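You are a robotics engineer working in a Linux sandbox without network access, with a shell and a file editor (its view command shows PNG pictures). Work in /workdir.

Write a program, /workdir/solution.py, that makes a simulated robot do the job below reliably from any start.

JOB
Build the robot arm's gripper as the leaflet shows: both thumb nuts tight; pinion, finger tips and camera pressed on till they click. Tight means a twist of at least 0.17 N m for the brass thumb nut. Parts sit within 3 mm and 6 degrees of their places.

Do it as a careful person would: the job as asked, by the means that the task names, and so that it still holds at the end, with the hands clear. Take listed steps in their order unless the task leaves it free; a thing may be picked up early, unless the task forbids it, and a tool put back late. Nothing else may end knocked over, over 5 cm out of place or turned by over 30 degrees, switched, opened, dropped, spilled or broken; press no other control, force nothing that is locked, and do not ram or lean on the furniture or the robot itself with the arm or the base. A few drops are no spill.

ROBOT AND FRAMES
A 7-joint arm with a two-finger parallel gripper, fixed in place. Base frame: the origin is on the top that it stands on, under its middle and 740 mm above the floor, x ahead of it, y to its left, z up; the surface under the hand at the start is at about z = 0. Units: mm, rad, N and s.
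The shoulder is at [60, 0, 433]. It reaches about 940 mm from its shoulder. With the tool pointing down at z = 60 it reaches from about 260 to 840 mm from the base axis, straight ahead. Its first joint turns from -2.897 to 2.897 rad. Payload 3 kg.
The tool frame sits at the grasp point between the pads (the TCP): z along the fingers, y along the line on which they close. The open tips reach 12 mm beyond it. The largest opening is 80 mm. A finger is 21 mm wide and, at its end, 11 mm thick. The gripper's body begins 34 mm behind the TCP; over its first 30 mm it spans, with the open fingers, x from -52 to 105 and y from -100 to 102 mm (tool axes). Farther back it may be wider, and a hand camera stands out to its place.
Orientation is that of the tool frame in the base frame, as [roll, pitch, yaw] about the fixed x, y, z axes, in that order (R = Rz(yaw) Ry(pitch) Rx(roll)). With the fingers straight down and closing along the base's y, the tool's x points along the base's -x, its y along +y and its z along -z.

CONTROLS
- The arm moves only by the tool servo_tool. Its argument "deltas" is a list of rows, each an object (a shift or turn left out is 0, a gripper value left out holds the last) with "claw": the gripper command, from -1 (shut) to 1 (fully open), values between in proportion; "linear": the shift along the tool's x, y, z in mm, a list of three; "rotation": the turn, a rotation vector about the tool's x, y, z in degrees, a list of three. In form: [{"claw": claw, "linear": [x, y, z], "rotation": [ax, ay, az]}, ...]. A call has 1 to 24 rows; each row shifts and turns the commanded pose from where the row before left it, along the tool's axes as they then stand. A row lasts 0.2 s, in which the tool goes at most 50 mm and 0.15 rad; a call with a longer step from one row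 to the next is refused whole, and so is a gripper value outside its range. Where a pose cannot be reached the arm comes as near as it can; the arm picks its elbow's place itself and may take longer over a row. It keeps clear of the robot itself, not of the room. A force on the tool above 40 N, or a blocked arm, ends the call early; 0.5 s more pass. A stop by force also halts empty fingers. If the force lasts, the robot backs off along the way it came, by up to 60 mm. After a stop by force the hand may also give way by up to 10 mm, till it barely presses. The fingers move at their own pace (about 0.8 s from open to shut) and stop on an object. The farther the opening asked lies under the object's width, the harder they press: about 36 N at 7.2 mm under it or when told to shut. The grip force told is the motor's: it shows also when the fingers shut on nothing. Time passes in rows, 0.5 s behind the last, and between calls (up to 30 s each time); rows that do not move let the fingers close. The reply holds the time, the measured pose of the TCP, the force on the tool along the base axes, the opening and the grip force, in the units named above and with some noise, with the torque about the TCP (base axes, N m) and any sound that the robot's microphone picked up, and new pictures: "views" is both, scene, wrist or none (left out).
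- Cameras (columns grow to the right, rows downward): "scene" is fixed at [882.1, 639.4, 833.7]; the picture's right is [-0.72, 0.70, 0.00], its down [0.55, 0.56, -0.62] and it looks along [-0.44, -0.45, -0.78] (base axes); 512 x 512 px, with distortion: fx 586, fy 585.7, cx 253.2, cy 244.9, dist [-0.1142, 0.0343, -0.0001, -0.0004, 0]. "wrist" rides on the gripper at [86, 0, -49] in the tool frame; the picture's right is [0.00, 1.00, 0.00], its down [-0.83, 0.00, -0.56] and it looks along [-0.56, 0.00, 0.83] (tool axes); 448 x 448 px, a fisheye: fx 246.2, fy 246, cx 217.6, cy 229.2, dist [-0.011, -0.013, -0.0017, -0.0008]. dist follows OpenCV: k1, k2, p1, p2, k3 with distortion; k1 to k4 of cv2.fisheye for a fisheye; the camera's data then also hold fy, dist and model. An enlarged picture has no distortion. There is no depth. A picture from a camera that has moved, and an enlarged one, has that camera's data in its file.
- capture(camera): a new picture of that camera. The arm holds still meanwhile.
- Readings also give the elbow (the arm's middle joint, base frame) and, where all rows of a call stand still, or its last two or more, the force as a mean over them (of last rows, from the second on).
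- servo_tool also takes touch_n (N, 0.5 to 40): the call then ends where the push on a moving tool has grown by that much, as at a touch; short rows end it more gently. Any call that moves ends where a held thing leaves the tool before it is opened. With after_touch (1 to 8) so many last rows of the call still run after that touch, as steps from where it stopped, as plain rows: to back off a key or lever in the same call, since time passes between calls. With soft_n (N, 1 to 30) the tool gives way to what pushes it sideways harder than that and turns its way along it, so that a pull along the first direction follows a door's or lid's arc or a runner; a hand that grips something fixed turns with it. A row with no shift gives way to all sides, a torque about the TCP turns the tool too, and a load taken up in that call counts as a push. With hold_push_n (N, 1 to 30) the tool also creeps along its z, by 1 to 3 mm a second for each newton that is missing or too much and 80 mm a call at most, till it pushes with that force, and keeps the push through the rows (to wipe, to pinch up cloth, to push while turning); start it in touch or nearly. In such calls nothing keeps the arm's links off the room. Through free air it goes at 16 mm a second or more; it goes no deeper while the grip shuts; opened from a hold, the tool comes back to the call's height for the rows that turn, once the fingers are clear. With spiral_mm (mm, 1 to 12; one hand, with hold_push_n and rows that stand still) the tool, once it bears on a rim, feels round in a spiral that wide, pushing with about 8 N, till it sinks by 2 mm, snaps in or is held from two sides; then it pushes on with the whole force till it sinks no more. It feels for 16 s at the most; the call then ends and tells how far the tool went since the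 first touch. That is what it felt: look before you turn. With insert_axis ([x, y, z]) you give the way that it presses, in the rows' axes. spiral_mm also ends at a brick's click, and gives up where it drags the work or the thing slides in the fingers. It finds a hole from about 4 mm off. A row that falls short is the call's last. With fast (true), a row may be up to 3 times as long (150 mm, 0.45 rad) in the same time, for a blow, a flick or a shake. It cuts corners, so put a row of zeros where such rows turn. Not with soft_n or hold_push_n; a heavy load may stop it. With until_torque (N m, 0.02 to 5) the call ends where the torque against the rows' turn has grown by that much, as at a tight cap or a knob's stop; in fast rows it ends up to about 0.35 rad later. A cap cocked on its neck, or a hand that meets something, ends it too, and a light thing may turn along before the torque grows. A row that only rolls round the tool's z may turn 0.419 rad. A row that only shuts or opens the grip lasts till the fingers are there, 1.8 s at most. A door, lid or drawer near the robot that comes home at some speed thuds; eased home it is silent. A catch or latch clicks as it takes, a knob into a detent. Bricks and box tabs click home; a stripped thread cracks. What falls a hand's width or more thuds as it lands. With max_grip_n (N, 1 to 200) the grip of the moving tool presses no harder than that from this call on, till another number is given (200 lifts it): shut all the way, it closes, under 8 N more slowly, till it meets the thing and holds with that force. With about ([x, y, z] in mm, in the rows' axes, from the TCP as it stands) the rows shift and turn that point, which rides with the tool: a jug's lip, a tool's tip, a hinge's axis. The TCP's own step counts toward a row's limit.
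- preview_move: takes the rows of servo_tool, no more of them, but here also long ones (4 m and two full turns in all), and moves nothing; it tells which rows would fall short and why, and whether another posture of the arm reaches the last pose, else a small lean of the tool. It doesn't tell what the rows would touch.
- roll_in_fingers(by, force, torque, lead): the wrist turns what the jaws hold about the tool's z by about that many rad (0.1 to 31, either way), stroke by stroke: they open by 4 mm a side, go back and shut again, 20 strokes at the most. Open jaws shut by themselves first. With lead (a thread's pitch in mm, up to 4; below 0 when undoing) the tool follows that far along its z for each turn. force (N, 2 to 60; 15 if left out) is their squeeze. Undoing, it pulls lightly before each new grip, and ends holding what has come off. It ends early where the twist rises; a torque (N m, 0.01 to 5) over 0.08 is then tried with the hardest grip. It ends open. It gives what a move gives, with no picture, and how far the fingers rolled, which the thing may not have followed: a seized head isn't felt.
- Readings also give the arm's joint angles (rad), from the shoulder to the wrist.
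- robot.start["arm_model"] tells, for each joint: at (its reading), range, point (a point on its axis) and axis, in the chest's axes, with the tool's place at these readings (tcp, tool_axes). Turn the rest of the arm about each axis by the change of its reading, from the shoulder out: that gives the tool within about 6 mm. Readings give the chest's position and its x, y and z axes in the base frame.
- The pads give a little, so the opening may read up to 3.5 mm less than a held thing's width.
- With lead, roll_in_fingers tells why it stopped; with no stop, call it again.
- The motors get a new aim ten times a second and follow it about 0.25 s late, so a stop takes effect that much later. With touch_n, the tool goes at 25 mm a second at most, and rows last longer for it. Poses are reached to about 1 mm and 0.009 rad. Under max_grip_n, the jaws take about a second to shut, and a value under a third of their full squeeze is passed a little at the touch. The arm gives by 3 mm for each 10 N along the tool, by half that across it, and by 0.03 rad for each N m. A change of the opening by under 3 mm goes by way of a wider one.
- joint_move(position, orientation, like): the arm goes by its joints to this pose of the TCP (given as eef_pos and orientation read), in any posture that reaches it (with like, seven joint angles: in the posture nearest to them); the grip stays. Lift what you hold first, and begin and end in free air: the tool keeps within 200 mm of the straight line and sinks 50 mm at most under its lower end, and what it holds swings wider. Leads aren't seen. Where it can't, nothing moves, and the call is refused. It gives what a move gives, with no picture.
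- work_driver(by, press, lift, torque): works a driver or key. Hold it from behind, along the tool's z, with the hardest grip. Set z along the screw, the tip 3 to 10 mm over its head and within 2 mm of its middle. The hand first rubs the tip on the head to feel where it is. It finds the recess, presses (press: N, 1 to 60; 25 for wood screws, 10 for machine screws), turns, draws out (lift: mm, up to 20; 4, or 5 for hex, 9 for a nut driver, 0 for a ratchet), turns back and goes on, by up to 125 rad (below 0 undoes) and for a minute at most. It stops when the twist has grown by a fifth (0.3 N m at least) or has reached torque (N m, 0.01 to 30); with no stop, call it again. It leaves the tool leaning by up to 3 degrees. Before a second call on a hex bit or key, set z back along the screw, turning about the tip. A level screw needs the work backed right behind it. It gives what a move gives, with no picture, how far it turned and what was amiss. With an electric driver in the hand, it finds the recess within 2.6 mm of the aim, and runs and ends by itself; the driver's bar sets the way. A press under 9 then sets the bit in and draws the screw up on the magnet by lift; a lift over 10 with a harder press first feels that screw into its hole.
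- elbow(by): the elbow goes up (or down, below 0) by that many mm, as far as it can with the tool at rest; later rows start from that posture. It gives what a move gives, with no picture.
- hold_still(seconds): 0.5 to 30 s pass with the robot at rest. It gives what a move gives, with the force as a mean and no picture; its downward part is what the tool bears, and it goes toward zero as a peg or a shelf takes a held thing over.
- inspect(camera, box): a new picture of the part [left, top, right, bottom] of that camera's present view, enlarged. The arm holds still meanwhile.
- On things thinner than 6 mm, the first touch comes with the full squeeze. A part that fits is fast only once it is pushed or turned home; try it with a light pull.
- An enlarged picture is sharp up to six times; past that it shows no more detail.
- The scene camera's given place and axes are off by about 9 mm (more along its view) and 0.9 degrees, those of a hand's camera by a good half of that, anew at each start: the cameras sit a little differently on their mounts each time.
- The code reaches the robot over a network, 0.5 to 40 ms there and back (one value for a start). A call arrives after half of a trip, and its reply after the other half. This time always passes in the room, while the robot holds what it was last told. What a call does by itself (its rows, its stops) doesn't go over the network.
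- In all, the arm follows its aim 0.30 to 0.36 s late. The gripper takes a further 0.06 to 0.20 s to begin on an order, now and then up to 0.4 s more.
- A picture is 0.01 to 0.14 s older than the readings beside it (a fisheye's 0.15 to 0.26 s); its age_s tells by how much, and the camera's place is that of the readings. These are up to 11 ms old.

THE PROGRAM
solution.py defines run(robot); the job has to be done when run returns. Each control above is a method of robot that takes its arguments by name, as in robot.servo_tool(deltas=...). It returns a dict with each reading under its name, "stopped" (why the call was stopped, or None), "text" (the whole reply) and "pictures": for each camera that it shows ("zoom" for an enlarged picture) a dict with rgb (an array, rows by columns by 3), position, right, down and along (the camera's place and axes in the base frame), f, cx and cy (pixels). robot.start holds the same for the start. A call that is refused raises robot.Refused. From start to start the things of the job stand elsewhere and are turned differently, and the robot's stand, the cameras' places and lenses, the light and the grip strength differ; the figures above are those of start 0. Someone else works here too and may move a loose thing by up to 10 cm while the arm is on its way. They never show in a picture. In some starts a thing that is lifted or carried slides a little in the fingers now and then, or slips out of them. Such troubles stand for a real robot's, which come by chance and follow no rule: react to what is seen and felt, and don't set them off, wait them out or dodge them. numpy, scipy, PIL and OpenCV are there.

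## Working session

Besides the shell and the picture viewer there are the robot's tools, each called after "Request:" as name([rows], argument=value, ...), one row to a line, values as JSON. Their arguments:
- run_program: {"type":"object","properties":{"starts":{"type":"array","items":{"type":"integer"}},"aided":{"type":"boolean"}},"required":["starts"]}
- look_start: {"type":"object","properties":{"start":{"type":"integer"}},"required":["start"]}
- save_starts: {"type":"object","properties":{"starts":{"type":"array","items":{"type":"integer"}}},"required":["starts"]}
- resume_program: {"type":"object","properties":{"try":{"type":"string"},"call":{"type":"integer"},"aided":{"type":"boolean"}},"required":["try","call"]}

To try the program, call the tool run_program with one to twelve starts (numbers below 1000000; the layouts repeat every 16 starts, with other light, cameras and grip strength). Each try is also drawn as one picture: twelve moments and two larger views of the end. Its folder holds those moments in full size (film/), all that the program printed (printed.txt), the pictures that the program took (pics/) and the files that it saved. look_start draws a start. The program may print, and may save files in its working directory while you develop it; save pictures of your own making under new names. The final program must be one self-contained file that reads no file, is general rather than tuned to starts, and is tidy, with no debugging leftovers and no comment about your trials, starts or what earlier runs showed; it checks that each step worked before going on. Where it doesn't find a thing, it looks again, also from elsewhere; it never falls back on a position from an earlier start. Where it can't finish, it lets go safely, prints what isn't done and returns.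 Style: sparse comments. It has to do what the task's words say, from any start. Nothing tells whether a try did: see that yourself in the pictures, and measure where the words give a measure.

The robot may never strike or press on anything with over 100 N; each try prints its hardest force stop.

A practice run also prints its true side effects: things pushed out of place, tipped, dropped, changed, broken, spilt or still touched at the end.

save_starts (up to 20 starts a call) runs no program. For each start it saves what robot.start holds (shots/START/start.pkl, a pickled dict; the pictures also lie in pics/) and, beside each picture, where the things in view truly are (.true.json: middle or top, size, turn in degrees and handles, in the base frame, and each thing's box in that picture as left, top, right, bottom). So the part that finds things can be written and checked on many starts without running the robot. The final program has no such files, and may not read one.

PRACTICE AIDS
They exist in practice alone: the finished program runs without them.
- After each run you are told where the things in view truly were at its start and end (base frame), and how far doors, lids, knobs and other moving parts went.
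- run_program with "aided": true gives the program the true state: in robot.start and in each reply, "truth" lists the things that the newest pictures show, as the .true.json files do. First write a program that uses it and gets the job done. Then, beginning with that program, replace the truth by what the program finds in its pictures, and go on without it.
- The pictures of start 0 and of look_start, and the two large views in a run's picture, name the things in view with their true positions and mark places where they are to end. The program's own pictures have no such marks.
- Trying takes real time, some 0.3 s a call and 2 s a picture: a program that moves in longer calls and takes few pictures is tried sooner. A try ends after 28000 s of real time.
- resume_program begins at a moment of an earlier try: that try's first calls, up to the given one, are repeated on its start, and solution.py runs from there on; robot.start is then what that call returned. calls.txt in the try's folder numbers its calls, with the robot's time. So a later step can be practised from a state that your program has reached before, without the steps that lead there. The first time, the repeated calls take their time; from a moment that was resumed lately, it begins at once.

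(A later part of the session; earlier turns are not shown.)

```bash
cd /workdir; cat dev/plan.py dev/job0.py
```

```text
# ---------------------------------------------------------------- choosing a grip

class Grip:
    """A way to hold a part: the hand's pose on it as it comes in, and once the fingers have turned it square."""

    def __init__(self, kind, pose, square):
        self.kind, self.pose, self.square = kind, pose, square

    @cached_property
    def width(self):
        return self.breadth(self.square)

    @cached_property
    def span(self):
        return self.breadth(self.pose)

    @cached_property
    def depth(self):
        """How far the fingers reach down the part's sides."""
        x, y, z = apply(inverse(self.pose), SURFACES[self.kind]).T
        return 12 - z[(np.abs(x) < 25) & (np.abs(y) < 25)].min(initial=12)

    def breadth(self, pose, margin=0):
        x, y, z = apply(inverse(pose), SURFACES[self.kind]).T
        return 2 * np.abs(y[(np.abs(x) < 11 + margin) & (z < 12.5 + margin) & (np.abs(y) < 32)]).max(initial=0)

    def release(self, tipping):
        """The opening at which the fingers come clear of the part, also of one that tips over between them."""
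        return self.breadth(self.square, 15 * tipping) + 12


def upright_grip(kind, x, y, floor, yaw, lean=0.0, off=0.0, skew=0.0):
    """A grip over (x, y) of a standing part, with the finger ends at height `floor`.

    The hand may lean about its closing line, stand off along the pads, and come in askew.
    """
    hand = frame((off, 0, floor + 5 * np.cos(lean) + 10.5 * abs(np.sin(lean))), down(0) @ turn((0, lean, 0)))
    return Grip(kind, *[backed(flat(x, y, 0, a) @ hand, 7) for a in (yaw + skew, yaw)])


def round_about(x, y, floor, count=4, first=0.0):
    return [(x, y, floor, first + k * 2 * np.pi / count) for k in range(count)]


HOLDS = {
    'servo': round_about(-18, 0, 30.5, 2),
    'pinion': round_about(0, 0, 2.2, 16, np.pi / 16),
    'jaw': round_about(0, 0, 26.5),
    'bridge': round_about(0, 0, 7),
    'nut': round_about(0, 0, 3, 24),
    'tip': round_about(0, 0, 7) + round_about(0, 0, 14),
    'camera': round_about(0, 0, 10) + round_about(0, 0, 14.5),
}
# Holds that do for moving a part aside, each list with its handicap.
SPARE_HOLDS = {
    'servo': [(0, round_about(-10, 0, 22, 2) + round_about(-10, 0, 30.5, 2))],
    'pinion': [(0, HOLDS['pinion']), (0.3, round_about(0, 0, 7, 16, np.pi / 16))],
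    'jaw': [(0, HOLDS['jaw']), (0.2, round_about(-35, 22.5, 10, 2)), (0.5, round_about(-62, 22.5, 12, 2))],
    'bridge': [(0, HOLDS['bridge']), *[(handicap, round_about(0, side * y, 0.8, 2, np.pi / 2))
                                       for handicap, y in ((0.8, 32), (1.0, 42), (1.3, 48), (1.5, 52)) for side in (1, -1)]],
    'nut': [(0, round_about(0, 0, 4, 12)), (0.15, round_about(0, 0, 8, 12))],
    'tip': [(0, round_about(0, 0, 7)), (0.1, round_about(0, 0, 14))],
    'camera': [(0, round_about(0, 0, 8)), (0.1, round_about(0, 0, 14))],
}
GRIPS = {kind: [upright_grip(kind, *hold) for hold in holds] for kind, holds in HOLDS.items()}


def room_to_grip(part, grip, points):
    """The opening to come in with, and the room that it leaves."""
    T = part.pose @ grip.pose
    if in_reach(T) and clearance(T, HAND_BODY, points, 2) > 1.2 and grip.width > 0 and in_reach(backed(T, grip.depth + 20)):
        for gap in (14, 8):
            blocks = hand_blocks(grip.span + gap)
            room = clearance(T, blocks, points, 8)
            if room > (3 if gap > 8 else 1.2) and clearance(T, blocks, part.points, 2) > 1:
                return grip.span + gap, room - (gap < 14)
    return 0, 0


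def fitting_grips(points, part, seat, wrist=0.0):
    """Grips with room where the part lies and at its seat, best first: (grip, opening, seat as turned)."""
    seats = [seat @ flat(0, 0, 0, k * 2 * np.pi / SYMMETRY[part.kind]) for k in range(SYMMETRY[part.kind])]
    options, at_seat = [], {}
    for grip in GRIPS[part.kind]:
        opening, space = room_to_grip(part, grip, points)
        for turned in seats if space > 0 else ():
            T, P = part.pose @ grip.pose, turned @ grip.pose
            key = (*np.round(P[:3, 0], 2), round(P[2, 3]), round(grip.width))
            if key not in at_seat:
                at_seat[key] = clearance(P, hand_blocks(grip.width + 6), points, 6) if in_reach(P) else 0
            if at_seat[key] > 1:
                effort = abs(wrist_turn(T) - wrist) + abs(wrist_turn(P) - wrist_turn(T))
                options.append((0.3 * effort + 0.3 * grip.pose[2, 3] - space - at_seat[key], len(options), grip, opening, turned))
    return [option[2:] for option in sorted(options)]


def shifting_grips(points, part, worst=np.inf):
    """Grips that do for moving the part elsewhere, the least awkward first: (grip, opening)."""
    skews = (0,) if part.kind in ('nut', 'pinion') else (0, -0.15, 0.15, -0.3, 0.3, -0.5, 0.5, -0.7, 0.7)
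    ways = [(handicap + 0.8 * abs(lean) + 0.06 * abs(off) + 2.5 * abs(skew), hold, lean, off, skew)
            for handicap, holds in SPARE_HOLDS[part.kind] for hold in holds
            for off, skew in (product((0, -4, 4, -7, 7), skews) if hold[2] > 1 else product([0], skews[:3]))
            for lean in (0, -0.1, 0.1, -0.2, 0.2, -0.35, 0.35, -0.5, 0.5, 0.65, 0.76, 0.83, 0.88)]
    options = []
    for awkward, hold, lean, off, skew in sorted(ways, key=lambda way: way[0]):
        while options and options[0][0] + 0.1 < awkward:
            yield heappop(options)[2:]
        if awkward > worst:
            break
        grip = upright_grip(part.kind, *hold, lean, off, skew)
        grip.note = (hold[:3], lean, off, skew)
        opening, space = room_to_grip(part, grip, points)
        if space > 0:
            strain = max(abs(np.linalg.norm(wrist_of(part.pose @ grip.pose) - SHOULDER) - 472) - 218, 0)
            heappush(options, (awkward + 0.02 * strain + 3 / (space + 0.5) - 0.35, id(grip), grip, opening))
    yield from (option[2:] for option in sorted(options))


def pinches(kind, axes):
    """Where a hand with these axes gets a fair hold on the part: (its pose there, the pads' contact, width)."""
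    local = SURFACES[kind] @ axes
    low, high = local.min(0), local.max(0)
    for x, z in product(np.arange(low[0] - 4, high[0] + 4, 2.5), np.arange(low[2] - 8, high[2] - 5, 2)):
        across, along = np.abs(local[:, 0] - x), local[:, 2] - z
        between, pads = local[(across < 12.5) & (along < 13.5)], local[(across < 10) & (along < 11.5) & (along > -8)]
        if len(pads) > 8 and between[:, 2].min() - z > -25:
            left, right = between[:, 1].min(), between[:, 1].max()
            sides = [pads[np.abs(pads[:, 1] - y) < 1][:, ::2] for y in (left, right)]
            contact = min(map(len, sides))
            if contact > 3 and right - left < 56 and np.linalg.norm(sides[0].mean(0) - sides[1].mean(0)) < 5:
                yield frame(axes @ (x, (left + right) / 2, z), axes), contact, right - left


def righting_grips(points, part):
    """Grips that turn a toppled part toward upright, best first: (grip, opening, how it is then put down).

    A part that would only fall back on its side is carried as it lies, to a better place.
    """
    up, shape, steady = part.pose[2, :3], SURFACES[part.kind], 0.35 if part.kind == 'servo' else 0.5
    lines, skews = np.eye(3), (0, -0.4, 0.4, -0.7, 0.7) if part.radius < 25 else (0, -0.25, 0.25)
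    if part.kind in ('nut', 'pinion') and abs(up[2]) < 0.98:
        lines = np.array([unit(np.cross(UP, up)), UP])
    elif part.kind in ('nut', 'pinion'):
        lines, skews = np.c_[circle(0, 0, 1, 16)[:8], np.zeros(8)], (0,)
    leans = np.arange(-0.55, 0.91, 0.05)
    hands = down(0) @ turn(np.outer(leans, (0, 1, 0)))
    corners = corners_of(hand_blocks(50))
    lowest = (hands[:, 2] @ corners.T).min(1)
    ways = []
    for line in (line for line in (*lines, *-lines) if abs(line @ up) < 0.6):
        ahead = unit(np.cross(up, line))
        approaches = [(1.5 * abs(skew), turn(skew * up)) for skew in skews]
        if abs(line @ up) > 0.05:
            approaches.append((abs(line @ up), turn(-ahead * np.arcsin(line @ up))))
        for lean in leans[1::2]:
            axes = np.c_[ahead, line, np.cross(ahead, line)] @ turn((0, lean, 0))
            tilts = np.arccos(np.clip(hands[:, 2] @ axes[2], -1, 1))
            if part.on_side:
                tilts = np.where(tilts < steady, tilts, 0.7 + np.abs(tilts - np.pi / 2))
            for square, contact, width in pinches(part.kind, axes):
                depths = (hands[:, 2] @ apply(inverse(square), shape).T).min(1)
                costs = np.where(lowest > depths + 1.5, np.maximum(tilts, 0.1) + 0.1 * np.abs(leans), np.inf)
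                k = np.argmin(costs)
                cost = costs[k] + 0.1 * abs(lean) + 2 / contact + 0.002 * np.linalg.norm(square[:3, 3] - shape.mean(0))
                lie = frame((0, 0, -depths[k]), hands[k]) @ inverse(square)
                for extra, askew in approaches if cost < 4 else ():
                    pose = frame(square[:3, 3], askew @ axes)
                    if apply(part.pose @ pose, corners_of(hand_blocks(width + 14)))[:, 2].min() > 1.5:
                        ways.append((cost + extra, len(ways), Grip(part.kind, pose, square), lie))
    chosen = []
    for cost, _, grip, lie in sorted(ways):
        if all(np.linalg.norm(rotation_between(grip.pose, other.pose)) > 0.15 for other, _, _ in chosen):
            opening, space = room_to_grip(part, grip, points)
            if space > 0:
                grip.note = (round(cost, 2), 'lean', np.linalg.norm(lean_of(part.pose @ grip.pose)).round(2), 'left', np.arccos(min(lie[2, 2], 1)).round(2))
                chosen.append((grip, opening, flat(0, 0, 0, yaw_of(part.pose @ grip.pose)) @ lie))
                yield chosen[-1]


def can_tip(part, points):
    """Whether the hand can come leaning far over toward the top of a part that lies on its side."""
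    yaw = np.arctan2(part.pose[1, 2], part.pose[0, 2])
    hands = (frame((*part.middle[:2], 16), down(yaw + half) @ turn((0, lean, 0))) for half, lean in ((np.pi, 0.85), (0, -0.5)))
    return all(in_reach(T) and in_reach(backed(T, 50)) and abs(wrist_turn(T) - 0.785) < 2.2
               and clearance(T, hand_blocks(60), points) > 2.5 for T in hands)


def free_places(room, part, grip, seat, lie=None):
    """Poses on bare table where the part can be put down from this grip: as in lie, or else ready to be fitted."""
    points, ready = room.points(without=part), lie is None
    lie = flat(0, 0, 0, yaw_of(part.pose)) if ready else lie
    lie = shifted(lie, Thing(part.kind, lie).middle * (-1, -1, 0))
    bare = cv2.distanceTransform(room.bare.astype(np.uint8), cv2.DIST_L2, 5) * CELL
    places = GROUND[::5, ::5][bare[::5, ::5] > 35]
    out = np.linalg.norm(places[:, :2] - SHOULDER[:2], axis=1)
    aside = np.linalg.norm(places[:, :2] - room.housing.pose[:2, 3], axis=1)
    places = places[(np.abs(out - 480) < 180) & (aside > 150) if ready else (np.abs(out - 470) < 290) & (aside > 120)]
    others = cKDTree(points[:, :2])
    effort = (np.linalg.norm(places - part.middle, axis=1) + 0.5 * np.linalg.norm(places - seat[:3, 3], axis=1)
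              - 3 * np.minimum(others.query(places[:, :2])[0], 60 + part.radius))
    start, blocks = wrist_turn(part.pose @ grip.square), hand_blocks(grip.release(not ready) + 2)
    for place in places[np.argsort(effort)][:150 if ready else 400]:
        for spin in sorted(np.arange(-7, 7) * np.pi / 7, key=abs):
            there = Thing(part.kind, flat(*place, spin) @ lie)
            foot = there.points[::10, :2]
            T = there.pose @ grip.square
            if (sample(bare, foot[None] / CELL + len(bare) / 2).min() > 25 and others.query(foot)[0].min() > 25
                    and in_reach(T) and in_reach(backed(T, 80)) and in_reach(raised(T, 100)) and abs(wrist_turn(T) - start) < 3.5
                    and all(clearance(shifted(T, z * UP), blocks, points) > (2.5 if ready or z else 1) for z in (0, 25, 60))
                    and (fitting_grips(points, there, seat) if ready else not there.on_side or can_tip(there, points))):
                yield there.pose
                break


# ---------------------------------------------------------------- getting about and looking

RANGE_BIAS = 0.6  # mm by which the housing's outline reads too far


class GiveUp(Exception):
    pass


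class Scout:
    """Moves the hand about the room and keeps track of where things are."""

    def __init__(self, robot):
        self.robot = robot
        self.arm = Arm(robot)
        self.room = Room()
        self.table = None
        self.held = self.grip = None
        self.doubted = []
        self.upset = set()

    def empty_handed(self):
        return self.arm.width < 1.2

    def gauge(self):
        """A function that tells how much room the hand and its load have at a pose."""
        blocks, points = hand_blocks(self.arm.width), self.room.points()
        if not self.held:
            return lambda T: clearance(T, blocks, points)
        load, tree = self.held.points[::3], cKDTree(points)
        return lambda T: min(clearance(T, blocks, points), apply(T, load)[:, 2].min(),
                             tree.query(apply(T, load), distance_upper_bound=20)[0].min() - 2)

    def travel(self, goal):
        """Goes to goal by the lowest clear way; False if there is none."""
        arm, room_at = self.arm, self.gauge()
        if room_at(goal) < 1:
            return False

        def is_clear(first, last):
            shares = np.linspace(0, 1, int(np.abs(last - first) @ (50, 50, 30, 30, 15, 20, 8)) + 3)[1:]
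            return all(room_at(arm.chain.forward(first + u * (last - first))[0]) > 9 for u in shares)

        near = np.linalg.norm((goal - arm.aim)[:2, 3]) < 40
        for height in (0 if near else 110, 130, 160, 200, 85, 260, 330):
            leave, arrive = way_up(arm.aim, height, room_at, goal), way_up(goal, height, room_at, arm.aim)
            first = arm.angles if np.allclose(leave[-1], arm.aim) else arm.chain.posture(leave[-1])
            last = arm.chain.posture(arrive[-1])
            if first is not None and last is not None and is_clear(first, last):
                free = arm.along(leave) or not arm.reply['stopped']
                if free and is_clear(arm.angles, last) and arm.swing(arrive[-1], last) and arm.along(arrive[::-1]):
                    return True
                if arm.bumped:
                    raise GiveUp('the hand met something on its way')
                if self.held and self.empty_handed():
                    break
        return False

    def viewpoints(self, target, height, slants, suits):
        """Poses from which the camera sees the target, the handiest first."""
        turns = np.r_[wrist_turn(self.arm.aim), np.linspace(-1.57, 3.14, 7)]
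        options = []
        for slant in slants:
            for side in np.arange(8 if slant else 1) * np.pi / 4:
                eye = target + height * np.array([np.tan(slant) * np.cos(side), np.tan(slant) * np.sin(side), 1])
                if not suits(unit(target - eye)):
                    continue
                for wrist, lean in product(turns, (0, -0.45) if slant > 0.6 else (0,)):
                    axes = down(wrist + np.pi + bearing(eye)) @ turn((0, lean, 0))
                    T = frame(eye - axes @ self.arm.mount[:3, 3], axes)
                    column, row = self.arm.pixel_of(target, T)[0]
                    if 130 < column < 310 and 60 < row < 230 and in_reach(T):
                        effort = np.linalg.norm((T - self.arm.aim)[:3, 3]) + 90 * abs(wrist_turn(T) - turns[0])
                        options.append((effort + 500 * slant + abs(column - 218), len(options), eye, T))
        return [(eye, T) for _, _, eye, T in sorted(options)]

    def go_and_look(self, target, half, height, slants=(0, 0.3, 0.55, 0.75, 0.9), suits=lambda way: True, part=None):
        """A picture of the target from the best place that the hand can get to, or None."""
        options = self.viewpoints(target, height, slants, suits)
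        if part:
            options.sort(key=lambda option: round(5 * behind(option[0], part.points[::20], self.room.blocks()).mean()))
        room_at = self.gauge()
        free = (T for _, T in options if room_at(T) > 10)
        for T in islice(free, 8):
            if self.travel(T):
                return self.arm.look(target, half)
        return None

    def sight_work(self):
        """Housing and leaflet, roughly. Where the scene camera leaves doubt, the hand looks all round from high up."""
        arm = self.arm
        best = sighting(View(self.robot.start['pictures']['scene']))
        for wrist in (-1.2, 0.2, 1.6, 3.0, 0.8) if best[0] < 0.7 else ():
            views = arm.look(arm.pose[:3, 3], 1000), View(self.robot.capture(camera='scene')['pictures']['scene'])
            best = max(best, *map(sighting, views), key=lambda seen: seen[0])
            say('sighting', round(best[0], 2), best[1] and (best[1].pose[:2, 3].round(), best[2].pose[:2, 3].round()), arm.pose[:3, 3].round())
            place = (best[1].pose if best[0] > 0.55 else arm.aim)[:2, 3]
            way = min(bearing(place), MAST_BEARING - 0.5)
            out = min(np.linalg.norm(place - SHOULDER[:2]), 450)
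            self.travel(frame(SHOULDER + (out * np.cos(way), out * np.sin(way), -50), down(wrist + np.pi + way)))
        if best[0] < 0.6:
            raise GiveUp('the housing and the leaflet were not found')
        return best[1:]

    def take_stock(self):
        """Finds housing and leaflet, then measures them and the loose parts with the hand's camera."""
        rough, leaflet = self.sight_work()
        self.room.fixed += [rough, leaflet]
        if not any(self.calibrate(rough, *where) for where in ((250, (0, 0.3, 0.55)), (280, (0.3, 0.55)), (210, (0.55, 0.3)))):
            raise GiveUp('the housing could not be measured')
        rough.pose = rough.pose @ flat(0, 0, 0, np.pi * (rough.pose[:3, 0] @ self.room.housing.pose[:3, 0] < 0))
        error = self.room.housing.pose @ inverse(rough.pose)
        housing, leaflet.pose = self.room.housing, error @ leaflet.pose
        back = apply(inverse(housing.pose), leaflet.pose[:3, 3])[1]
        wall = Thing('wall', housing.pose @ flat(0, back, 0, np.pi * (back > 0)))
        self.room.fixed[1:] = [housing, Thing('peg', housing.pose), leaflet, wall]
        views = self.survey()
        leaflet.pose = refine_leaflet(views, self.table, leaflet)
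        say('leaflet', apply(leaflet.pose @ inverse(LEAFLET_LEAN), (0, -96.5, 0)).round(), np.degrees(yaw_of(leaflet.pose)).round(1))

    def calibrate(self, rough, height, slants):
        """Fits the housing's place and the camera's mount together, from all round; False if that fails."""
        arm = self.arm
        first = self.go_and_look(rough.pose[:3, 3] + 30 * UP, 200, height, slants)
        self.table = first and table_tint(first)
        housing = first and find_housing(first, self.table)
        if not housing:
            return False
        housing = refine(first, housing)
        place, views = housing.pose[:3, 3], [first]
        stations = [(-1.5, -40, 0, 150, 0), (-1.5, 50, 50, 140, 0), (0, -20, -50, 140, 0), (0, -10, 0, 150, 0.3),
                    (1.6, -30, 0, 150, 0), (3.0, 10, 40, 140, -0.3), (3.0, -50, -30, 150, 0)]
        for wrist, back, side, above, tilt in stations if wrist_turn(arm.aim) < 0.8 else stations[::-1]:
            axes = down(wrist + np.pi + bearing(place))
            if self.travel(frame(place + axes @ (back, side, -above), axes @ turn((0, tilt, 0)))):
                views.append(arm.look(place + 30 * UP, 90))
        mount = arm.mount

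        def scene(x):
            for view in views:
                view.pose = view.tool @ mount @ frame(x[4:7], turn(x[7:]))
            return [showing(view, 'housing', flat(*x[:4])) for view in views]

        either_end = [np.r_[place[:2], 0, yaw_of(housing.pose) + a, np.zeros(6)] for a in (0, np.pi)]
        spread = (8, 8, 0.5, 0.05, 6, 6, 10, 0.015, 0.015, 0.015)
        DEBUG(views=views, housing=housing, mount=mount)
        x, matched, _ = max((fit_edges(scene, start, spread, (50, 35, 25, 16, 10, 6, 4, 3, 3)) for start in either_end),
                            key=lambda fit: fit[1])
        say('calibration', x.round(3), matched)
        if matched < 0.75:
            return False
        self.room.housing = Thing('housing', flat(*x[:4]))
        arm.mount = frame((0, 0, RANGE_BIAS)) @ mount @ frame(x[4:7], turn(x[7:]))
        return True

    def note_parts(self, view):
        """Replaces what is known of the loose parts in view by what the picture shows."""
        self.table = table_tint(view, self.table)
        hiding = self.room.blocks() + view.hand
        seen = spot(view, self.table, hiding)
        self.room.bare |= ground_map(view, colour_masks(view, self.table)['table']) > 0.5
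        DEBUG(survey=view, fixed=self.room.fixed + self.room.fitted, parts=seen)

        def grade(part):
            """How well the picture shows a part at that place."""
            pixels = view.project(part.points[::20])
            inside = ((pixels > 5) & (pixels < len(view.rgb) - 5)).all(1).mean()
            way = view.pose[:3, 3] - part.middle
            return (inside * (1 - behind(view.pose[:3, 3], part.points[::20], hiding).mean())) ** 3 * view.focal[0] * way[2] / (way @ way)

        for part in seen:
            part.grade = grade(part)
        kept = [old for old in self.room.loose if grade(old) < max(0.6 * old.grade, 0.2)]
        fresh = [new for new in seen if new.grade > 0.2 and self.room.holds(new) and not any(new.overlaps(old) for old in kept)]
        self.room.loose = kept + fresh
        return fresh

    def survey(self, wanted=None, turn_by=0.0):
        """Pictures of the table on both sides of the housing; with a kind, only till one is seen."""
        views = []
        for out in (1, 0, -1):
            towards = turn((0, 0, turn_by)) @ self.room.housing.pose[:3, 0] * out
            view = self.go_and_look(self.room.housing.pose[:3, 3] + 260 * towards, 300, 290,
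                                    (0.3, 0.55) if out else (0, 0.3), lambda way: way @ towards >= 0)
            views += [view] if view else []
            if view and any(part.kind == wanted for part in self.note_parts(view)):
                break
        return views

    def look_closer(self, part, needed=0.8):
        """The part as measured from close by, or None if it does not stand there."""
        view = self.go_and_look(part.middle, 100, 230, part=part)
        self.room.forget(part)
        seen = [new for new in (self.note_parts(view) if view else ()) if new.kind == part.kind]
        for new in sorted(seen, key=lambda p: np.linalg.norm(p.middle - part.middle)):
            fitted = refine(view, new, self.room.blocks())
            say('located', part.kind, fitted.middle[:2].round(1), round(np.degrees(yaw_of(fitted.pose))), round(new.score, 2), round(fitted.score, 2))
            if fitted.score > (0.6 if part.kind in ('servo', 'bridge', 'nut') else needed):
                new.pose = right_way_round([view], fitted).pose
                return new
        return None

    def examine(self, part):
        """The part as measured from several sides, however it lies, or None if it is not there."""
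        place, views = part.middle, []
        for _ in range(3):
            ways = [unit(place - view.pose[:3, 3]) for view in views]
            view = self.go_and_look(place, 85, 160, (0.55, 0.75, 0.3), lambda way: all(way @ other < 0.78 for other in ways), part)
            views += [view] if view else []
        self.room.loose = [other for other in self.room.loose if other.kind != part.kind or np.linalg.norm(other.middle - place) > 30]
        DEBUG(examine=views, part=part, others=self.room.things(), table=self.table, truth=list(TRUTH))
        found = len(views) > 1 and find_lying(views, self.table, part.kind, place, self.room.things())
        if not found:
            say('examined', part.kind, 'nothing', len(views))
            return None
        say('examined', part.kind, found.middle.round(1), 'up', found.pose[:3, 2].round(2), 'low', found.points[:, 2].min().round(1), round(found.score, 2), len(views), near_truth(found.middle))
        self.room.loose = [other for other in self.room.loose if not other.overlaps(found)] + [found]
        return found

    def measure(self, part):
        first, second = (self.examine, self.look_closer) if part.kind in self.upset else (self.look_closer, self.examine)
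        return first(part) or second(part) or self.look_closer(part, 0.65)

    def promise(self, part):
        doubts = sum(part.kind == other.kind and part.overlaps(other) for other in self.doubted)
        return part.score - np.linalg.norm(part.middle - self.room.housing.middle) / 1000 - 0.7 * doubts

    def locate(self, kind):
        """A loose part of the kind, measured from close by."""
        for turn_by in (0, 0.5, -0.5, 1.57, None):
            for _ in range(4):
                known = [part for part in self.room.loose if part.kind == kind and self.promise(part) > -1]
                if known:
                    guess = max(known, key=self.promise)
                    part = self.measure(guess)
                    if part:
                        return part
                    self.doubted.append(guess)
            if turn_by is not None:
                self.survey(kind, turn_by)
        part = self.examine(Thing(kind, shifted(self.room.housing.pose, RIM * UP)))
        if not part:
            raise GiveUp(f'no loose {kind} was found')
        return part
```

```bash
cd /workdir; cat dev/models.py dev/arm.py; cat dev/final.py dev/build.sh dev/dry.sh
```

```text
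# ---------------------------------------------------------------- the kit
# Each part has its origin on its underside. The housing's is on the table, under the servo's
# shaft, with the camera's peg at +x, +y.

POCKET_FLOOR, DECK, RIM, POST_TOP, STUD_TOP = 7.0, 34.8, 40.5, 59.5, 74.6
STUDS = (46.0, -46.0)
PEG = (50.0, 48.0)
JAW_POST = 38.0


def jaw_solids():
    teeth = [prism([(x - 2.1, 18.8), (x + 2.1, 18.8), (x + 0.5, 14.1), (x - 0.5, 14.1), (x, 21)], 0, 24)
             for x in -72.7 + 2 * np.pi * np.arange(12)]
    return [box(-76, 5, 18.8, 30.9, 0, 24), box(-5, 5, -8, 20, 14.5, 24), box(-5, 5, -8, 8, 14.5, 43.8),
            box(-2.9, 2.9, -5, 5, 42, 56.8, 0.5), *teeth]


def pinion_solids():
    tooth = np.array([(12.5, -1.7), (12.5, 1.7), (16, 1.35), (16, -1.35), (17.9, 0.5), (17.9, -0.5)])
    return [rod(0, 0, 13.5, 1, 11.2), *[prism(tooth @ turn((0, 0, k * np.pi / 8))[:2, :2], 1, 11.2) for k in range(16)]]


SOLIDS = {
    'housing': [box(-83.8, 83.8, -58, 58, 0, 6), prism(rounded(66, 57, 6.5), 6, DECK),
                *[rod(0, y, 7.4, DECK, POST_TOP) for y in STUDS], *[rod(0, y, 2.9, POST_TOP, STUD_TOP, 0.5) for y in STUDS],
                *[box(*sides, DECK, RIM) for sides in ((-66, 66, 31.4, 34.9), (-66, 66, -34.9, -31.4), (62, 66, -34.9, 34.9),
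                                                       (-66, -62, -34.9, 34.9), (20, 62, -13.7, 13.7), (-62, -40, -13.7, 13.7))]],
    'peg': [box(PEG[0] - 4, PEG[0] + 4, PEG[1] - 4, PEG[1] + 4, DECK, 46.4, 0.4)],
    'servo': [box(-30, 10, -10, 10, 0, 37.2, 0.5), box(-37, 17, -9.8, 9.8, 27.8, 29.8, 0.3),
              rod(0, 0, 6.3, 36, 39.6), rod(0, 0, 3, 39.1, 46.2, 0.5)],
    'pinion': pinion_solids(),
    'jaw': jaw_solids(),
    'bridge': [prism(rounded(18.5, 56.5, 8.5), 0, 4, 0.5), box(-8, 8, -14, 14, 0, 16, 1)],
    'nut': [rod(0, 0, 12.15, 4.5, 14), rod(0, 0, 7, 0, 5)],
    'tip': [box(-7.5, 7.5, -10, 10, 0, 23.2, 1.8)],
    'camera': [box(-9, 9, -9, 9, 0, 22.3, 1.6), rod(0, 0, 6.5, 21, 27.8, 0.5)],
    'leaflet': [Solid([(x, y, z) for x in (-210, 210) for y, z in ((0, 0), (0, 297), (-172, 87.4))])],
    'wall': [box(-900, 900, -262, -260, 0, 600)],
    'stand': [box(-230, 147, -135, 215, 70, 100), rod(0, 0, 109, 0, 70), rod(-185, 165, 38, 100, 600)],
}
LEAFLET_LEAN = frame(axes=turn((0.47, 0, 0)))
POCKET = box(-30.5, 10.5, -10.5, 10.5, DECK, DECK)

# Outlines that show as edges, each with the ink that is higher inside it.
FEATURES = {
    'housing': [(SOLIDS['housing'], 'white'), (SOLIDS['peg'], 'dark'), ([POCKET], 'dark'),
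                ([box(20.1, 62, -13.7, 13.7, 40.2, 40.2)], 'light'), ([box(-62, -40.1, -13.7, 13.7, 40.2, 40.2)], 'light'),
                ([box(-62, 62, -31.4, 31.4, RIM, RIM)], 'dark')],
    'servo': [(SOLIDS['servo'][:3], 'dark'), (SOLIDS['servo'][3:], 'warm')],
    'pinion': [(SOLIDS['pinion'], 'warm')],
    'jaw': [(SOLIDS['jaw'], 'blue')],
    'bridge': [(SOLIDS['bridge'], 'black')],
    'nut': [(SOLIDS['nut'], 'warm')],
    'tip': [(SOLIDS['tip'], 'warm')],
    'camera': [(SOLIDS['camera'][:1], 'green'), (SOLIDS['camera'][1:], 'black')],
}
# The mouths of through holes, underneath and on top.
HOLES = {'bridge': [[rod(0, y, 3.5, z, z) for y in STUDS] for z in (0, 4)], 'nut': [[rod(0, 0, 3.65, z, z)] for z in (0, 14)]}
SOCKETS = {'tip': (2.9, 5, 0), 'pinion': (3, 3, 1)}
SHAFT = surface([rod(0, 0, 5, 40, 46)], 1)
COUNT = {'bridge': 1, 'servo': 1, 'pinion': 1, 'jaw': 2, 'nut': 2, 'tip': 2, 'camera': 1}
SYMMETRY = {'housing': 2, 'servo': 1, 'pinion': 16, 'jaw': 1, 'bridge': 2, 'nut': 24, 'tip': 2, 'camera': 4}
SURFACES = {kind: surface(solids, {'leaflet': 12, 'wall': 35, 'stand': 8}.get(kind, 3)) for kind, solids in SOLIDS.items()}
SURFACES['bridge'] = surface([box(-18.5, 18.5, -56.5, 56.5, 0, 4), SOLIDS['bridge'][1]], 3)


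class Step:
    """A part's place on the housing, how far above it the part meets its guide, and the side of the jaw that guides it."""

    def __init__(self, name, kind, place, entry, jaw=0):
        self.name, self.kind, self.seat, self.entry, self.jaw = name, kind, flat(*place), entry, jaw


STEPS = [
    Step('servo', 'servo', (0, 0, POCKET_FLOOR, 0), 28),
    Step('pinion', 'pinion', (0, 0, 46.6, 0), 7),
    Step('jaw 1', 'jaw', (JAW_POST, 0, DECK, 0), 23.5),
    Step('jaw 2', 'jaw', (-JAW_POST, 0, DECK, np.pi), 23.5, 1),
    Step('bridge plate', 'bridge', (0, 0, POST_TOP, 0), 15.5),
    *[Step(f'thumb nut {k + 1}', 'nut', (0, y, POST_TOP + 4, 0), 11.5) for k, y in enumerate(STUDS)],
    *[Step(f'finger tip {k + 1}', 'tip', (side * JAW_POST, 0, DECK + 43.8, 0), 13.5, side) for k, side in enumerate((1, -1))],
    Step('camera', 'camera', (*PEG, DECK, 0), 12),
]


class Thing:
    def __init__(self, kind, pose, score=1.0):
        self.kind, self.pose, self.score = kind, pose, score
        self.grade = 0.0

    def overlaps(self, other):
        large = {self.kind, other.kind} <= {'servo', 'bridge'} or self.kind == other.kind == 'jaw'
        return np.linalg.norm((self.middle - other.middle)[:2]) < (30 if large else 12)

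    def coincides(self, other):
        return self.upright and np.linalg.norm((self.pose - other.pose)[:3, 3]) < 3.5

    @property
    def middle(self):
        return apply(self.pose, np.mean(bounds(SOLIDS[self.kind]), 0))

    @property
    def upright(self):
        return self.pose[2, 2] > np.cos(0.12)

    @property
    def on_side(self):
        return abs(self.pose[2, 2]) < 0.3

    @property
    def radius(self):
        return np.linalg.norm(np.ptp(SURFACES[self.kind], axis=0)) / 2

    @property
    def flipped(self):
        """The other way of lying that has the same outline."""
        centre, spin = np.mean(bounds(SOLIDS[self.kind]), 0), turn((0, 0, np.pi) if self.kind == 'servo' else (np.pi, 0, 0))
        return Thing(self.kind, self.pose @ frame(centre - spin @ centre, spin), self.score)

    @property
    def points(self):
        return apply(self.pose, SURFACES[self.kind])

    @property
    def blocks(self):
        return [(solid, self.pose) for solid in SOLIDS[self.kind][:8 if self.kind == 'housing' else 4]]


# ---------------------------------------------------------------- the arm's shape and reach

SHOULDER = np.array([60.0, 0.0, 433.0])
GIVE = 0.3  # mm per N along the tool
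MAST_BEARING = 1.86  # beyond it the forearm meets the mast


def down(yaw):
    c, s = np.cos(yaw), np.sin(yaw)
    return np.array([[c, s, 0], [s, -c, 0], [0, 0, -1.0]])


def backed(T, by):
    return shifted(T, -by * T[:3, 2])


def raised(T, height):
    return shifted(T, UP * max(height - T[2, 3], 0))


def lean_of(T):
    axis = np.cross(-UP, T[:3, 2])
    return unit(axis) * np.arctan2(np.linalg.norm(axis), -T[2, 2])


def bearing(place):
    return np.arctan2(place[1] - SHOULDER[1], place[0] - SHOULDER[0])


def wrist_turn(T):
    """How far the hand is turned on the arm, counted so that its blind sector is never crossed."""
    return wrap(yaw_of(turn(-lean_of(T)) @ T[:3, :3]) - np.pi - bearing(T[:3, 3]) - 0.785) + 0.785


def wrist_of(T):
    flange = T[:3, 3] - 207 * T[:3, 2]
    inward = np.cross(T[:3, 2], np.cross(SHOULDER - flange, T[:3, 2]))
    return flange + 88 * unit(inward)


def in_reach(T):
    wrist = wrist_of(T)
    span = np.linalg.norm(wrist - SHOULDER)
    if not (228 < span < 708 and -1.9 < wrist_turn(T) < 3.45 and bearing(wrist) < MAST_BEARING):
        return False
    slope = np.arccos((wrist - SHOULDER)[2] / span) + np.arccos((span ** 2 + 392.8 ** 2 - 326.6 ** 2) / (2 * span * 392.8)) + 0.212
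    inward, _, along = T[:3, 2] @ turn((0, 0, bearing(wrist))) @ turn((0, slope, 0))
    return inward > 0 or along > np.cos(0.5)


# The hand in the tool frame, as blocks (x0, x1, y0, y1, front) that reach back for good.
HAND_BODY = np.array([(-35, 35, -104, 104, -28), (-55, 0, -24, 24, -42.5), (-45, 0, -60, 60, -40), (-46, 0, -78, 78, -45),
                      (-52, 0, -72, 72, -52), (79, 103, -15, 15, -46), (0, 103, -15, 15, -57), (-55, 55, -45, 45, -95)])


def hand_blocks(opening):
    h = opening / 2
    fingers = [(-10.5, 10.5, *sorted((side * h, side * (h + thick))), front)
               for side in (-1, 1) for thick, front in ((11.5, 12), (23, -3.5), (28, -19.5))]
    return np.vstack([fingers, HAND_BODY])


def corners_of(blocks):
    return np.array([(x, y, front) for x0, x1, y0, y1, front in blocks for x in (x0, x1) for y in (y0, y1)])


def hand_solids(opening):
    """What shows of the hand in its own camera."""
    h = opening / 2
    fingers = [Solid([(x, side * y, z) for x in (-10.5, 10.5) for y, z in section])
               for side in (-1, 1) for section in (((h, 12), (h + 11.5, 12), (h, -9), (h + 12, -9)),
                                                   ((h + 7, -3), (h + 13, -3), (h + 12, -34), (h + 27, -34), (h + 27, -20)))]
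    return [*fingers, box(-32, 32, -102, 102, -100, -33)]


def line_between(A, B, step):
    """Poses on the straight way from A to B, one to a row."""
    shift, spin = (B - A)[:3, 3], rotation_between(A, B)
    rows = int(max(np.linalg.norm(shift) / step, np.linalg.norm(spin) / 0.13)) + 1
    return [frame(A[:3, 3] + u * shift, turn(u * spin) @ A[:3, :3]) for u in np.arange(1, rows + 1) / rows]


def lines_through(corners, step):
    return [T for A, B in zip(corners, corners[1:]) if not np.allclose(A, B) for T in line_between(A, B, step)]


def rows_through(start, poses):
    steps = [inverse(A) @ B for A, B in zip([start, *poses], poses)]
    return [{'linear': D[:3, 3].tolist(), 'rotation': Rotation.from_matrix(D[:3, :3]).as_rotvec(degrees=True).tolist()}
            for D in steps]


class Chain:
    """The arm's joints."""

    def __init__(self, start):
        model = start['arm_model']
        chest = frame(start['chest position'], np.array(start['chest axes']).T)
        self.zero, self.limits = np.array(model['at']), np.array(model['range']).T
        self.points, self.axes = apply(chest, model['point']), np.array(model['axis']) @ chest[:3, :3].T
        self.tool = chest @ frame(model['tcp'], np.array(model['tool_axes']).T)

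    def forward(self, angles):
        T, axes, points = np.eye(4), [], []
        for point, axis, R in zip(self.points, self.axes, turn(self.axes * (angles - self.zero)[:, None])):
            axes.append(T[:3, :3] @ axis)
            points.append(apply(T, point))
            T = T @ frame(point - R @ point, R)
        return T @ self.tool, np.array(axes), np.array(points)

    def posture(self, T):
        """Joint angles for the pose, with the elbow up and the forearm untwisted; None if out of reach."""
        angles = np.array([bearing(wrist_of(T)), 0.4, 0, 2.2, 0, 0.5, -wrist_turn(T)])
        freedom = np.diag([1, 1, 0.3, 1, 0.3, 1, 1])
        for _ in range(60):
            now, axes, points = self.forward(angles)
            miss = np.r_[(T - now)[:3, 3] / 300, rotation_between(now, T)]
            if np.linalg.norm(miss) < 1e-3:
                return angles
            J = np.vstack([np.cross(axes, now[:3, 3] - points).T / 300, axes.T])
            step = freedom @ J.T @ np.linalg.solve(J @ freedom @ J.T + 0.002 * np.eye(6), miss)
            angles = np.clip(angles + step / max(np.abs(step).max() / 0.3, 1), self.limits[0] + 0.04, self.limits[1] - 0.04)
        return None


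# ---------------------------------------------------------------- driving the arm

class Arm:
    def __init__(self, robot):
        self.robot = robot
        self.chain = Chain(robot.start)
        self.clicked = False
        self.note(robot.start)
        self.aim = self.pose.copy()
        self.lens = View(robot.start['pictures']['wrist'])
        self.mount = inverse(self.pose) @ self.lens.pose
        self.at_rest = True

    def note(self, reply):
        self.reply = reply
        self.pose = frame(reply['eef_pos'], Rotation.from_euler('xyz', reply['orientation']).as_matrix())
        self.angles = np.array(reply['joint angles'])
        self.width = reply['grip_width']
        self.force = np.array(reply.get('mean force', reply['contact_force']))
        self.twist = reply['moment'][2]
        for sound in re.findall(r'\b(snap|click|pop)\b', ' '.join(re.findall(r'heard:.*', reply['text']))):
            self.clicked = sound != 'pop'
        self.bumped = 'passed its limit' in (reply.get('stopped') or '')

    def follow(self, poses, **options):
        """Runs through the poses; False if the call was cut short or fell short."""
        rows = rows_through(self.aim, poses)
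        self.at_rest = False
        for first in range(0, len(rows), 24):
            self.note(self.robot.servo_tool(deltas=rows[first:first + 24], **options))
            text, miss = self.reply['text'], np.linalg.norm((poses[:first + 24][-1] - self.pose)[:3, 3])
            if self.reply['stopped'] or 'commanded pose' in text or miss > (2.5 if 'out of reach' in text else 15):
                self.aim = self.pose.copy()
                return False
        self.aim = poses[-1]
        return True

    def move(self, T, step=45.0, rest=0, **options):
        done = self.follow(line_between(self.aim, T, step) + [T] * rest, **options)
        self.at_rest = done and rest > 1
        return done

    def along(self, corners):
        """Goes in straight lines through the corners."""
        poses = lines_through(corners, 30)
        return not poses or self.follow(poses)

    def swing(self, T, angles):
        """Goes to T by the joints; False if that is refused or cut short."""
        try:
            self.note(self.robot.joint_move(position=T[:3, 3].tolist(), like=angles.tolist(),
                                            orientation=Rotation.from_matrix(T[:3, :3]).as_euler('xyz').tolist()))
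        except self.robot.Refused:
            return False
        self.at_rest = False
        self.aim = self.pose.copy() if self.reply['stopped'] else T
        return not self.reply['stopped']

    def spin(self, to, place):
        """Turns the last joint alone to that angle, ending with the TCP at place."""
        angles = np.r_[self.angles[:6], to]
        return self.swing(frame(place, down(yaw_of(self.pose) + self.angles[6] - to)), angles)

    def press(self, force, rows=6, **options):
        self.follow([self.aim] * rows, hold_push_n=force, **options)
        self.aim = backed(self.pose, -GIVE * abs(self.force[2]))

    def ease_off(self):
        """Takes the push off what the hand bears on, without pulling at it."""
        self.follow([self.aim] * 2)
        self.move(shifted(self.aim, GIVE * (self.force[2] - 1) * UP))
        self.aim[2, 3] = self.pose[2, 3]

    def settle(self, T, within=0.4):
        """Goes to T and takes out what the arm misses it by."""
        self.move(T, 20, rest=2)
        for _ in range(3):
            miss, askew = (T - self.pose)[:3, 3], rotation_between(self.pose, T)
            if np.hypot(*miss[:2]) < within and np.linalg.norm(askew) < 0.012:
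                break
            self.move(frame(self.aim[:3, 3] + 0.7 * miss, turn(0.6 * askew) @ self.aim[:3, :3]), rest=2)

    def grip(self, opening, force=200):
        self.note(self.robot.servo_tool(deltas=[{'claw': float(np.clip(opening / 40 - 1, -1, 1))}], max_grip_n=force))

    def pixel_of(self, points, T):
        self.lens.pose = T @ self.mount
        return self.lens.project(points)

    def look(self, point, half):
        """An enlarged picture that spans `half` mm to each side of the point."""
        if not self.at_rest:
            self.note(self.robot.hold_still(seconds=0.5))
            self.at_rest = True
        centre = self.pixel_of(point, self.pose)[0]
        reach = max(np.arctan2(half, np.linalg.norm(point - self.lens.pose[:3, 3])) * self.lens.focal[0], 30)
        if reach > 125:
            view = View(self.robot.capture(camera='wrist')['pictures']['wrist'])
        else:
            centre = np.clip(centre, reach, len(self.lens.rgb) - reach)
            box = [int(v) for v in (*(centre - reach), *(centre + reach))]
            view = View(self.robot.inspect(camera='wrist', box=box)['pictures']['zoom'])
        view.tool, view.pose = self.pose.copy(), self.pose @ self.mount
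        view.hand = [(solid, view.tool) for solid in hand_solids(self.width)]
        return view


# ---------------------------------------------------------------- what stands about

class Room:
    def __init__(self):
        self.housing = None
        self.fixed = [Thing('stand', np.eye(4))]
        self.fitted = []
        self.loose = []
        self.bare = np.zeros(GROUND.shape[:2], bool)

    def things(self, without=None):
        return [thing for thing in self.fixed + self.fitted + self.loose if thing is not without]

    def points(self, without=None):
        return np.concatenate([thing.points for thing in self.things(without)])

    def forget(self, part):
        self.loose = [other for other in self.loose if other is not part]

    def blocks(self):
        return [block for thing in self.fixed + self.fitted if thing.kind != 'wall' for block in thing.blocks]

    def holds(self, part):
        """Whether the part lies within the work space round the housing."""
        wall = self.fixed[-1]
        return np.linalg.norm(part.middle - self.housing.middle) < 560 and apply(inverse(wall.pose), part.middle)[1] > -150


def clearance(T, blocks, points, most=15.0):
    """How far the hand at T, and the forearm, stay from the points and, but for the finger ends, from the table."""
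    least = min(most, apply(T, corners_of(blocks[blocks[:, 4] < 12]))[:, 2].min())
    local = (points - T[:3, 3]) @ T[:3, :3]
    local = local[(np.abs(local[:, 0] - 20) < 90 + most) & (np.abs(local[:, 1]) < 104 + most) & (local[:, 2] < blocks[:, 4].max() + most)]
    for x0, x1, y0, y1, front in blocks:
        x, y, z = local[local[:, 2] < front + least].T
        if len(x):
            gaps = np.maximum([np.abs(x - (x0 + x1) / 2) - (x1 - x0) / 2, np.abs(y - (y0 + y1) / 2) - (y1 - y0) / 2, z - front], 0)
            least = min(least, np.sqrt((gaps ** 2).sum(0).min()))
    wrist = wrist_of(T)
    high = points[points[:, 2] > wrist[2] - 90]
    for joint, radius in ((wrist, 72), (0.8 * wrist + 0.2 * SHOULDER, 72), (T[:3, 3] - 207 * T[:3, 2], 60)):
        least = min(least, np.linalg.norm(high - joint, axis=1).min(initial=np.inf) - radius)
    return least


def way_up(T, height, room_at, toward):
    """The corners of a clear way from T to that height, giving way toward a pose where it must; T alone if there is none."""
    least = min(10.0, room_at(T) - 1.5)
    outward, across, _ = turn((0, 0, bearing(T[:3, 3]))).T
    moves = [*[(12 * way, np.eye(3)) for way in (UP, -T[:3, 2], outward, -outward, across, -across)],
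             *[(0, turn(way)) for way in (0.08 * across, -0.08 * across, 0.15 * UP, -0.15 * UP)]]
    queue, visited = [(0, (), [T])], set()
    while queue and len(visited) < 1000:
        _, taken, poses = heappop(queue)
        P = poses[-1]
        cell = (*np.round((P - T)[:3, 3] / 8), *np.round(rotation_between(T, P) * 15))
        if cell not in visited and (not taken or in_reach(P) and room_at(P) > least):
            if P[2, 3] >= height:
                return [pose for pose, before, after in zip(poses, (-1, *taken), (*taken, -2)) if before != after]
            for k, (shift, spin) in enumerate(moves):
                Q = frame(P[:3, 3] + shift, spin @ P[:3, :3])
                left = (height - Q[2, 3]) / 4 + np.linalg.norm((toward - Q)[:2, 3]) / 7
                heappush(queue, (len(taken) + left, (*taken, k), [*poses, Q]))
        visited.add(cell)
    return [T]
import ast, re, sys
src = ''.join(open(f'/workdir/dev/{n}.py').read() for n in ('geo', 'models', 'sight', 'arm', 'plan', 'job0', 'job1'))
out = [l for l in src.split('\n') if not l.strip().startswith(('say(', 'self.say(', 'DEBUG(', 'grip.note ='))]
text = re.sub(r'\n{4,}', '\n\n\n', '\n'.join(out)).rstrip() + '\n'
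tree = ast.parse(text)
open(sys.argv[1] if len(sys.argv) > 1 else '/workdir/solution.py', 'w').write(text)
words = re.findall(r'[A-Za-z_]\w*', text)
from collections import Counter
n = Counter(words)
for node in ast.walk(tree):
    if isinstance(node, (ast.FunctionDef, ast.ClassDef)) and n[node.name] < 2 and not node.name.startswith('__') and node.name != 'run':
        print('unused def', node.name)
    if isinstance(node, ast.FunctionDef):
        stores = {x.id for x in ast.walk(node) if isinstance(x, ast.Name) and isinstance(x.ctx, ast.Store)} | {a.arg for a in node.args.args}
        loads = {x.id for x in ast.walk(node) if isinstance(x, ast.Name) and isinstance(x.ctx, ast.Load)}
        for s in stores - loads - {'_', 'self'}:
            print('unused var', node.name, s)
    if isinstance(node, ast.Attribute) and isinstance(node.ctx, ast.Store) and n[node.attr] < 2:
        print('unused attr', node.attr)
for node in tree.body:
    names = [a.asname or a.name for a in node.names] if isinstance(node, (ast.Import, ast.ImportFrom)) else [x.id for t in getattr(node, 'targets', []) for x in ast.walk(t) if isinstance(x, ast.Name)]
    for s in names:
        if n[s] < 2: print('unused', s)
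for w in ('say', 'DEBUG', 'TRUTH', 'truth', 'open', 'pickle'):
    if n[w]: print('left over', w, n[w])
print(len(text.split('\n')), 'lines; longest', max(map(len, text.split('\n'))))
cd /workdir; cat dev/geo.py dev/models.py dev/sight.py dev/arm.py dev/plan.py dev/job0.py dev/debug.py dev/job1.py dev/spy_run.py "$@" > solution.py; python3 -c "import ast;ast.parse(open('solution.py').read())"; python3 -m pyflakes solution.py 2>/dev/null | head
cd /workdir; export OMP_NUM_THREADS=1 OPENBLAS_NUM_THREADS=1
python3 dev/t_dry.py $1 $2 0 1 2 3 4 5 6 7 > tmp/p0.txt 2>&1 & python3 dev/t_dry.py $1 $2 8 9 10 11 12 13 14 15 > tmp/p1.txt 2>&1; wait; cat tmp/p0.txt tmp/p1.txt
```

```bash
cd /workdir; grep -n -i "pinion" runs/061_start134/printed.txt | cut -c1-190 | head -60; grep -n -i "shift pinion\|examined pinion" runs/061_start13[26]/printed.txt runs/061_start337/printed.txt | cut -c1-200
```

```text
1:Pinion: the pinion slipped out of the fingers.
2:Pinion: the pinion slipped out of the fingers.
3:Stopped: the pinion could not be fitted.
4:Not fitted: pinion, jaw 1, jaw 2, bridge plate, thumb nut 1, thumb nut 2, finger tip 1, finger tip 2, camera.
```

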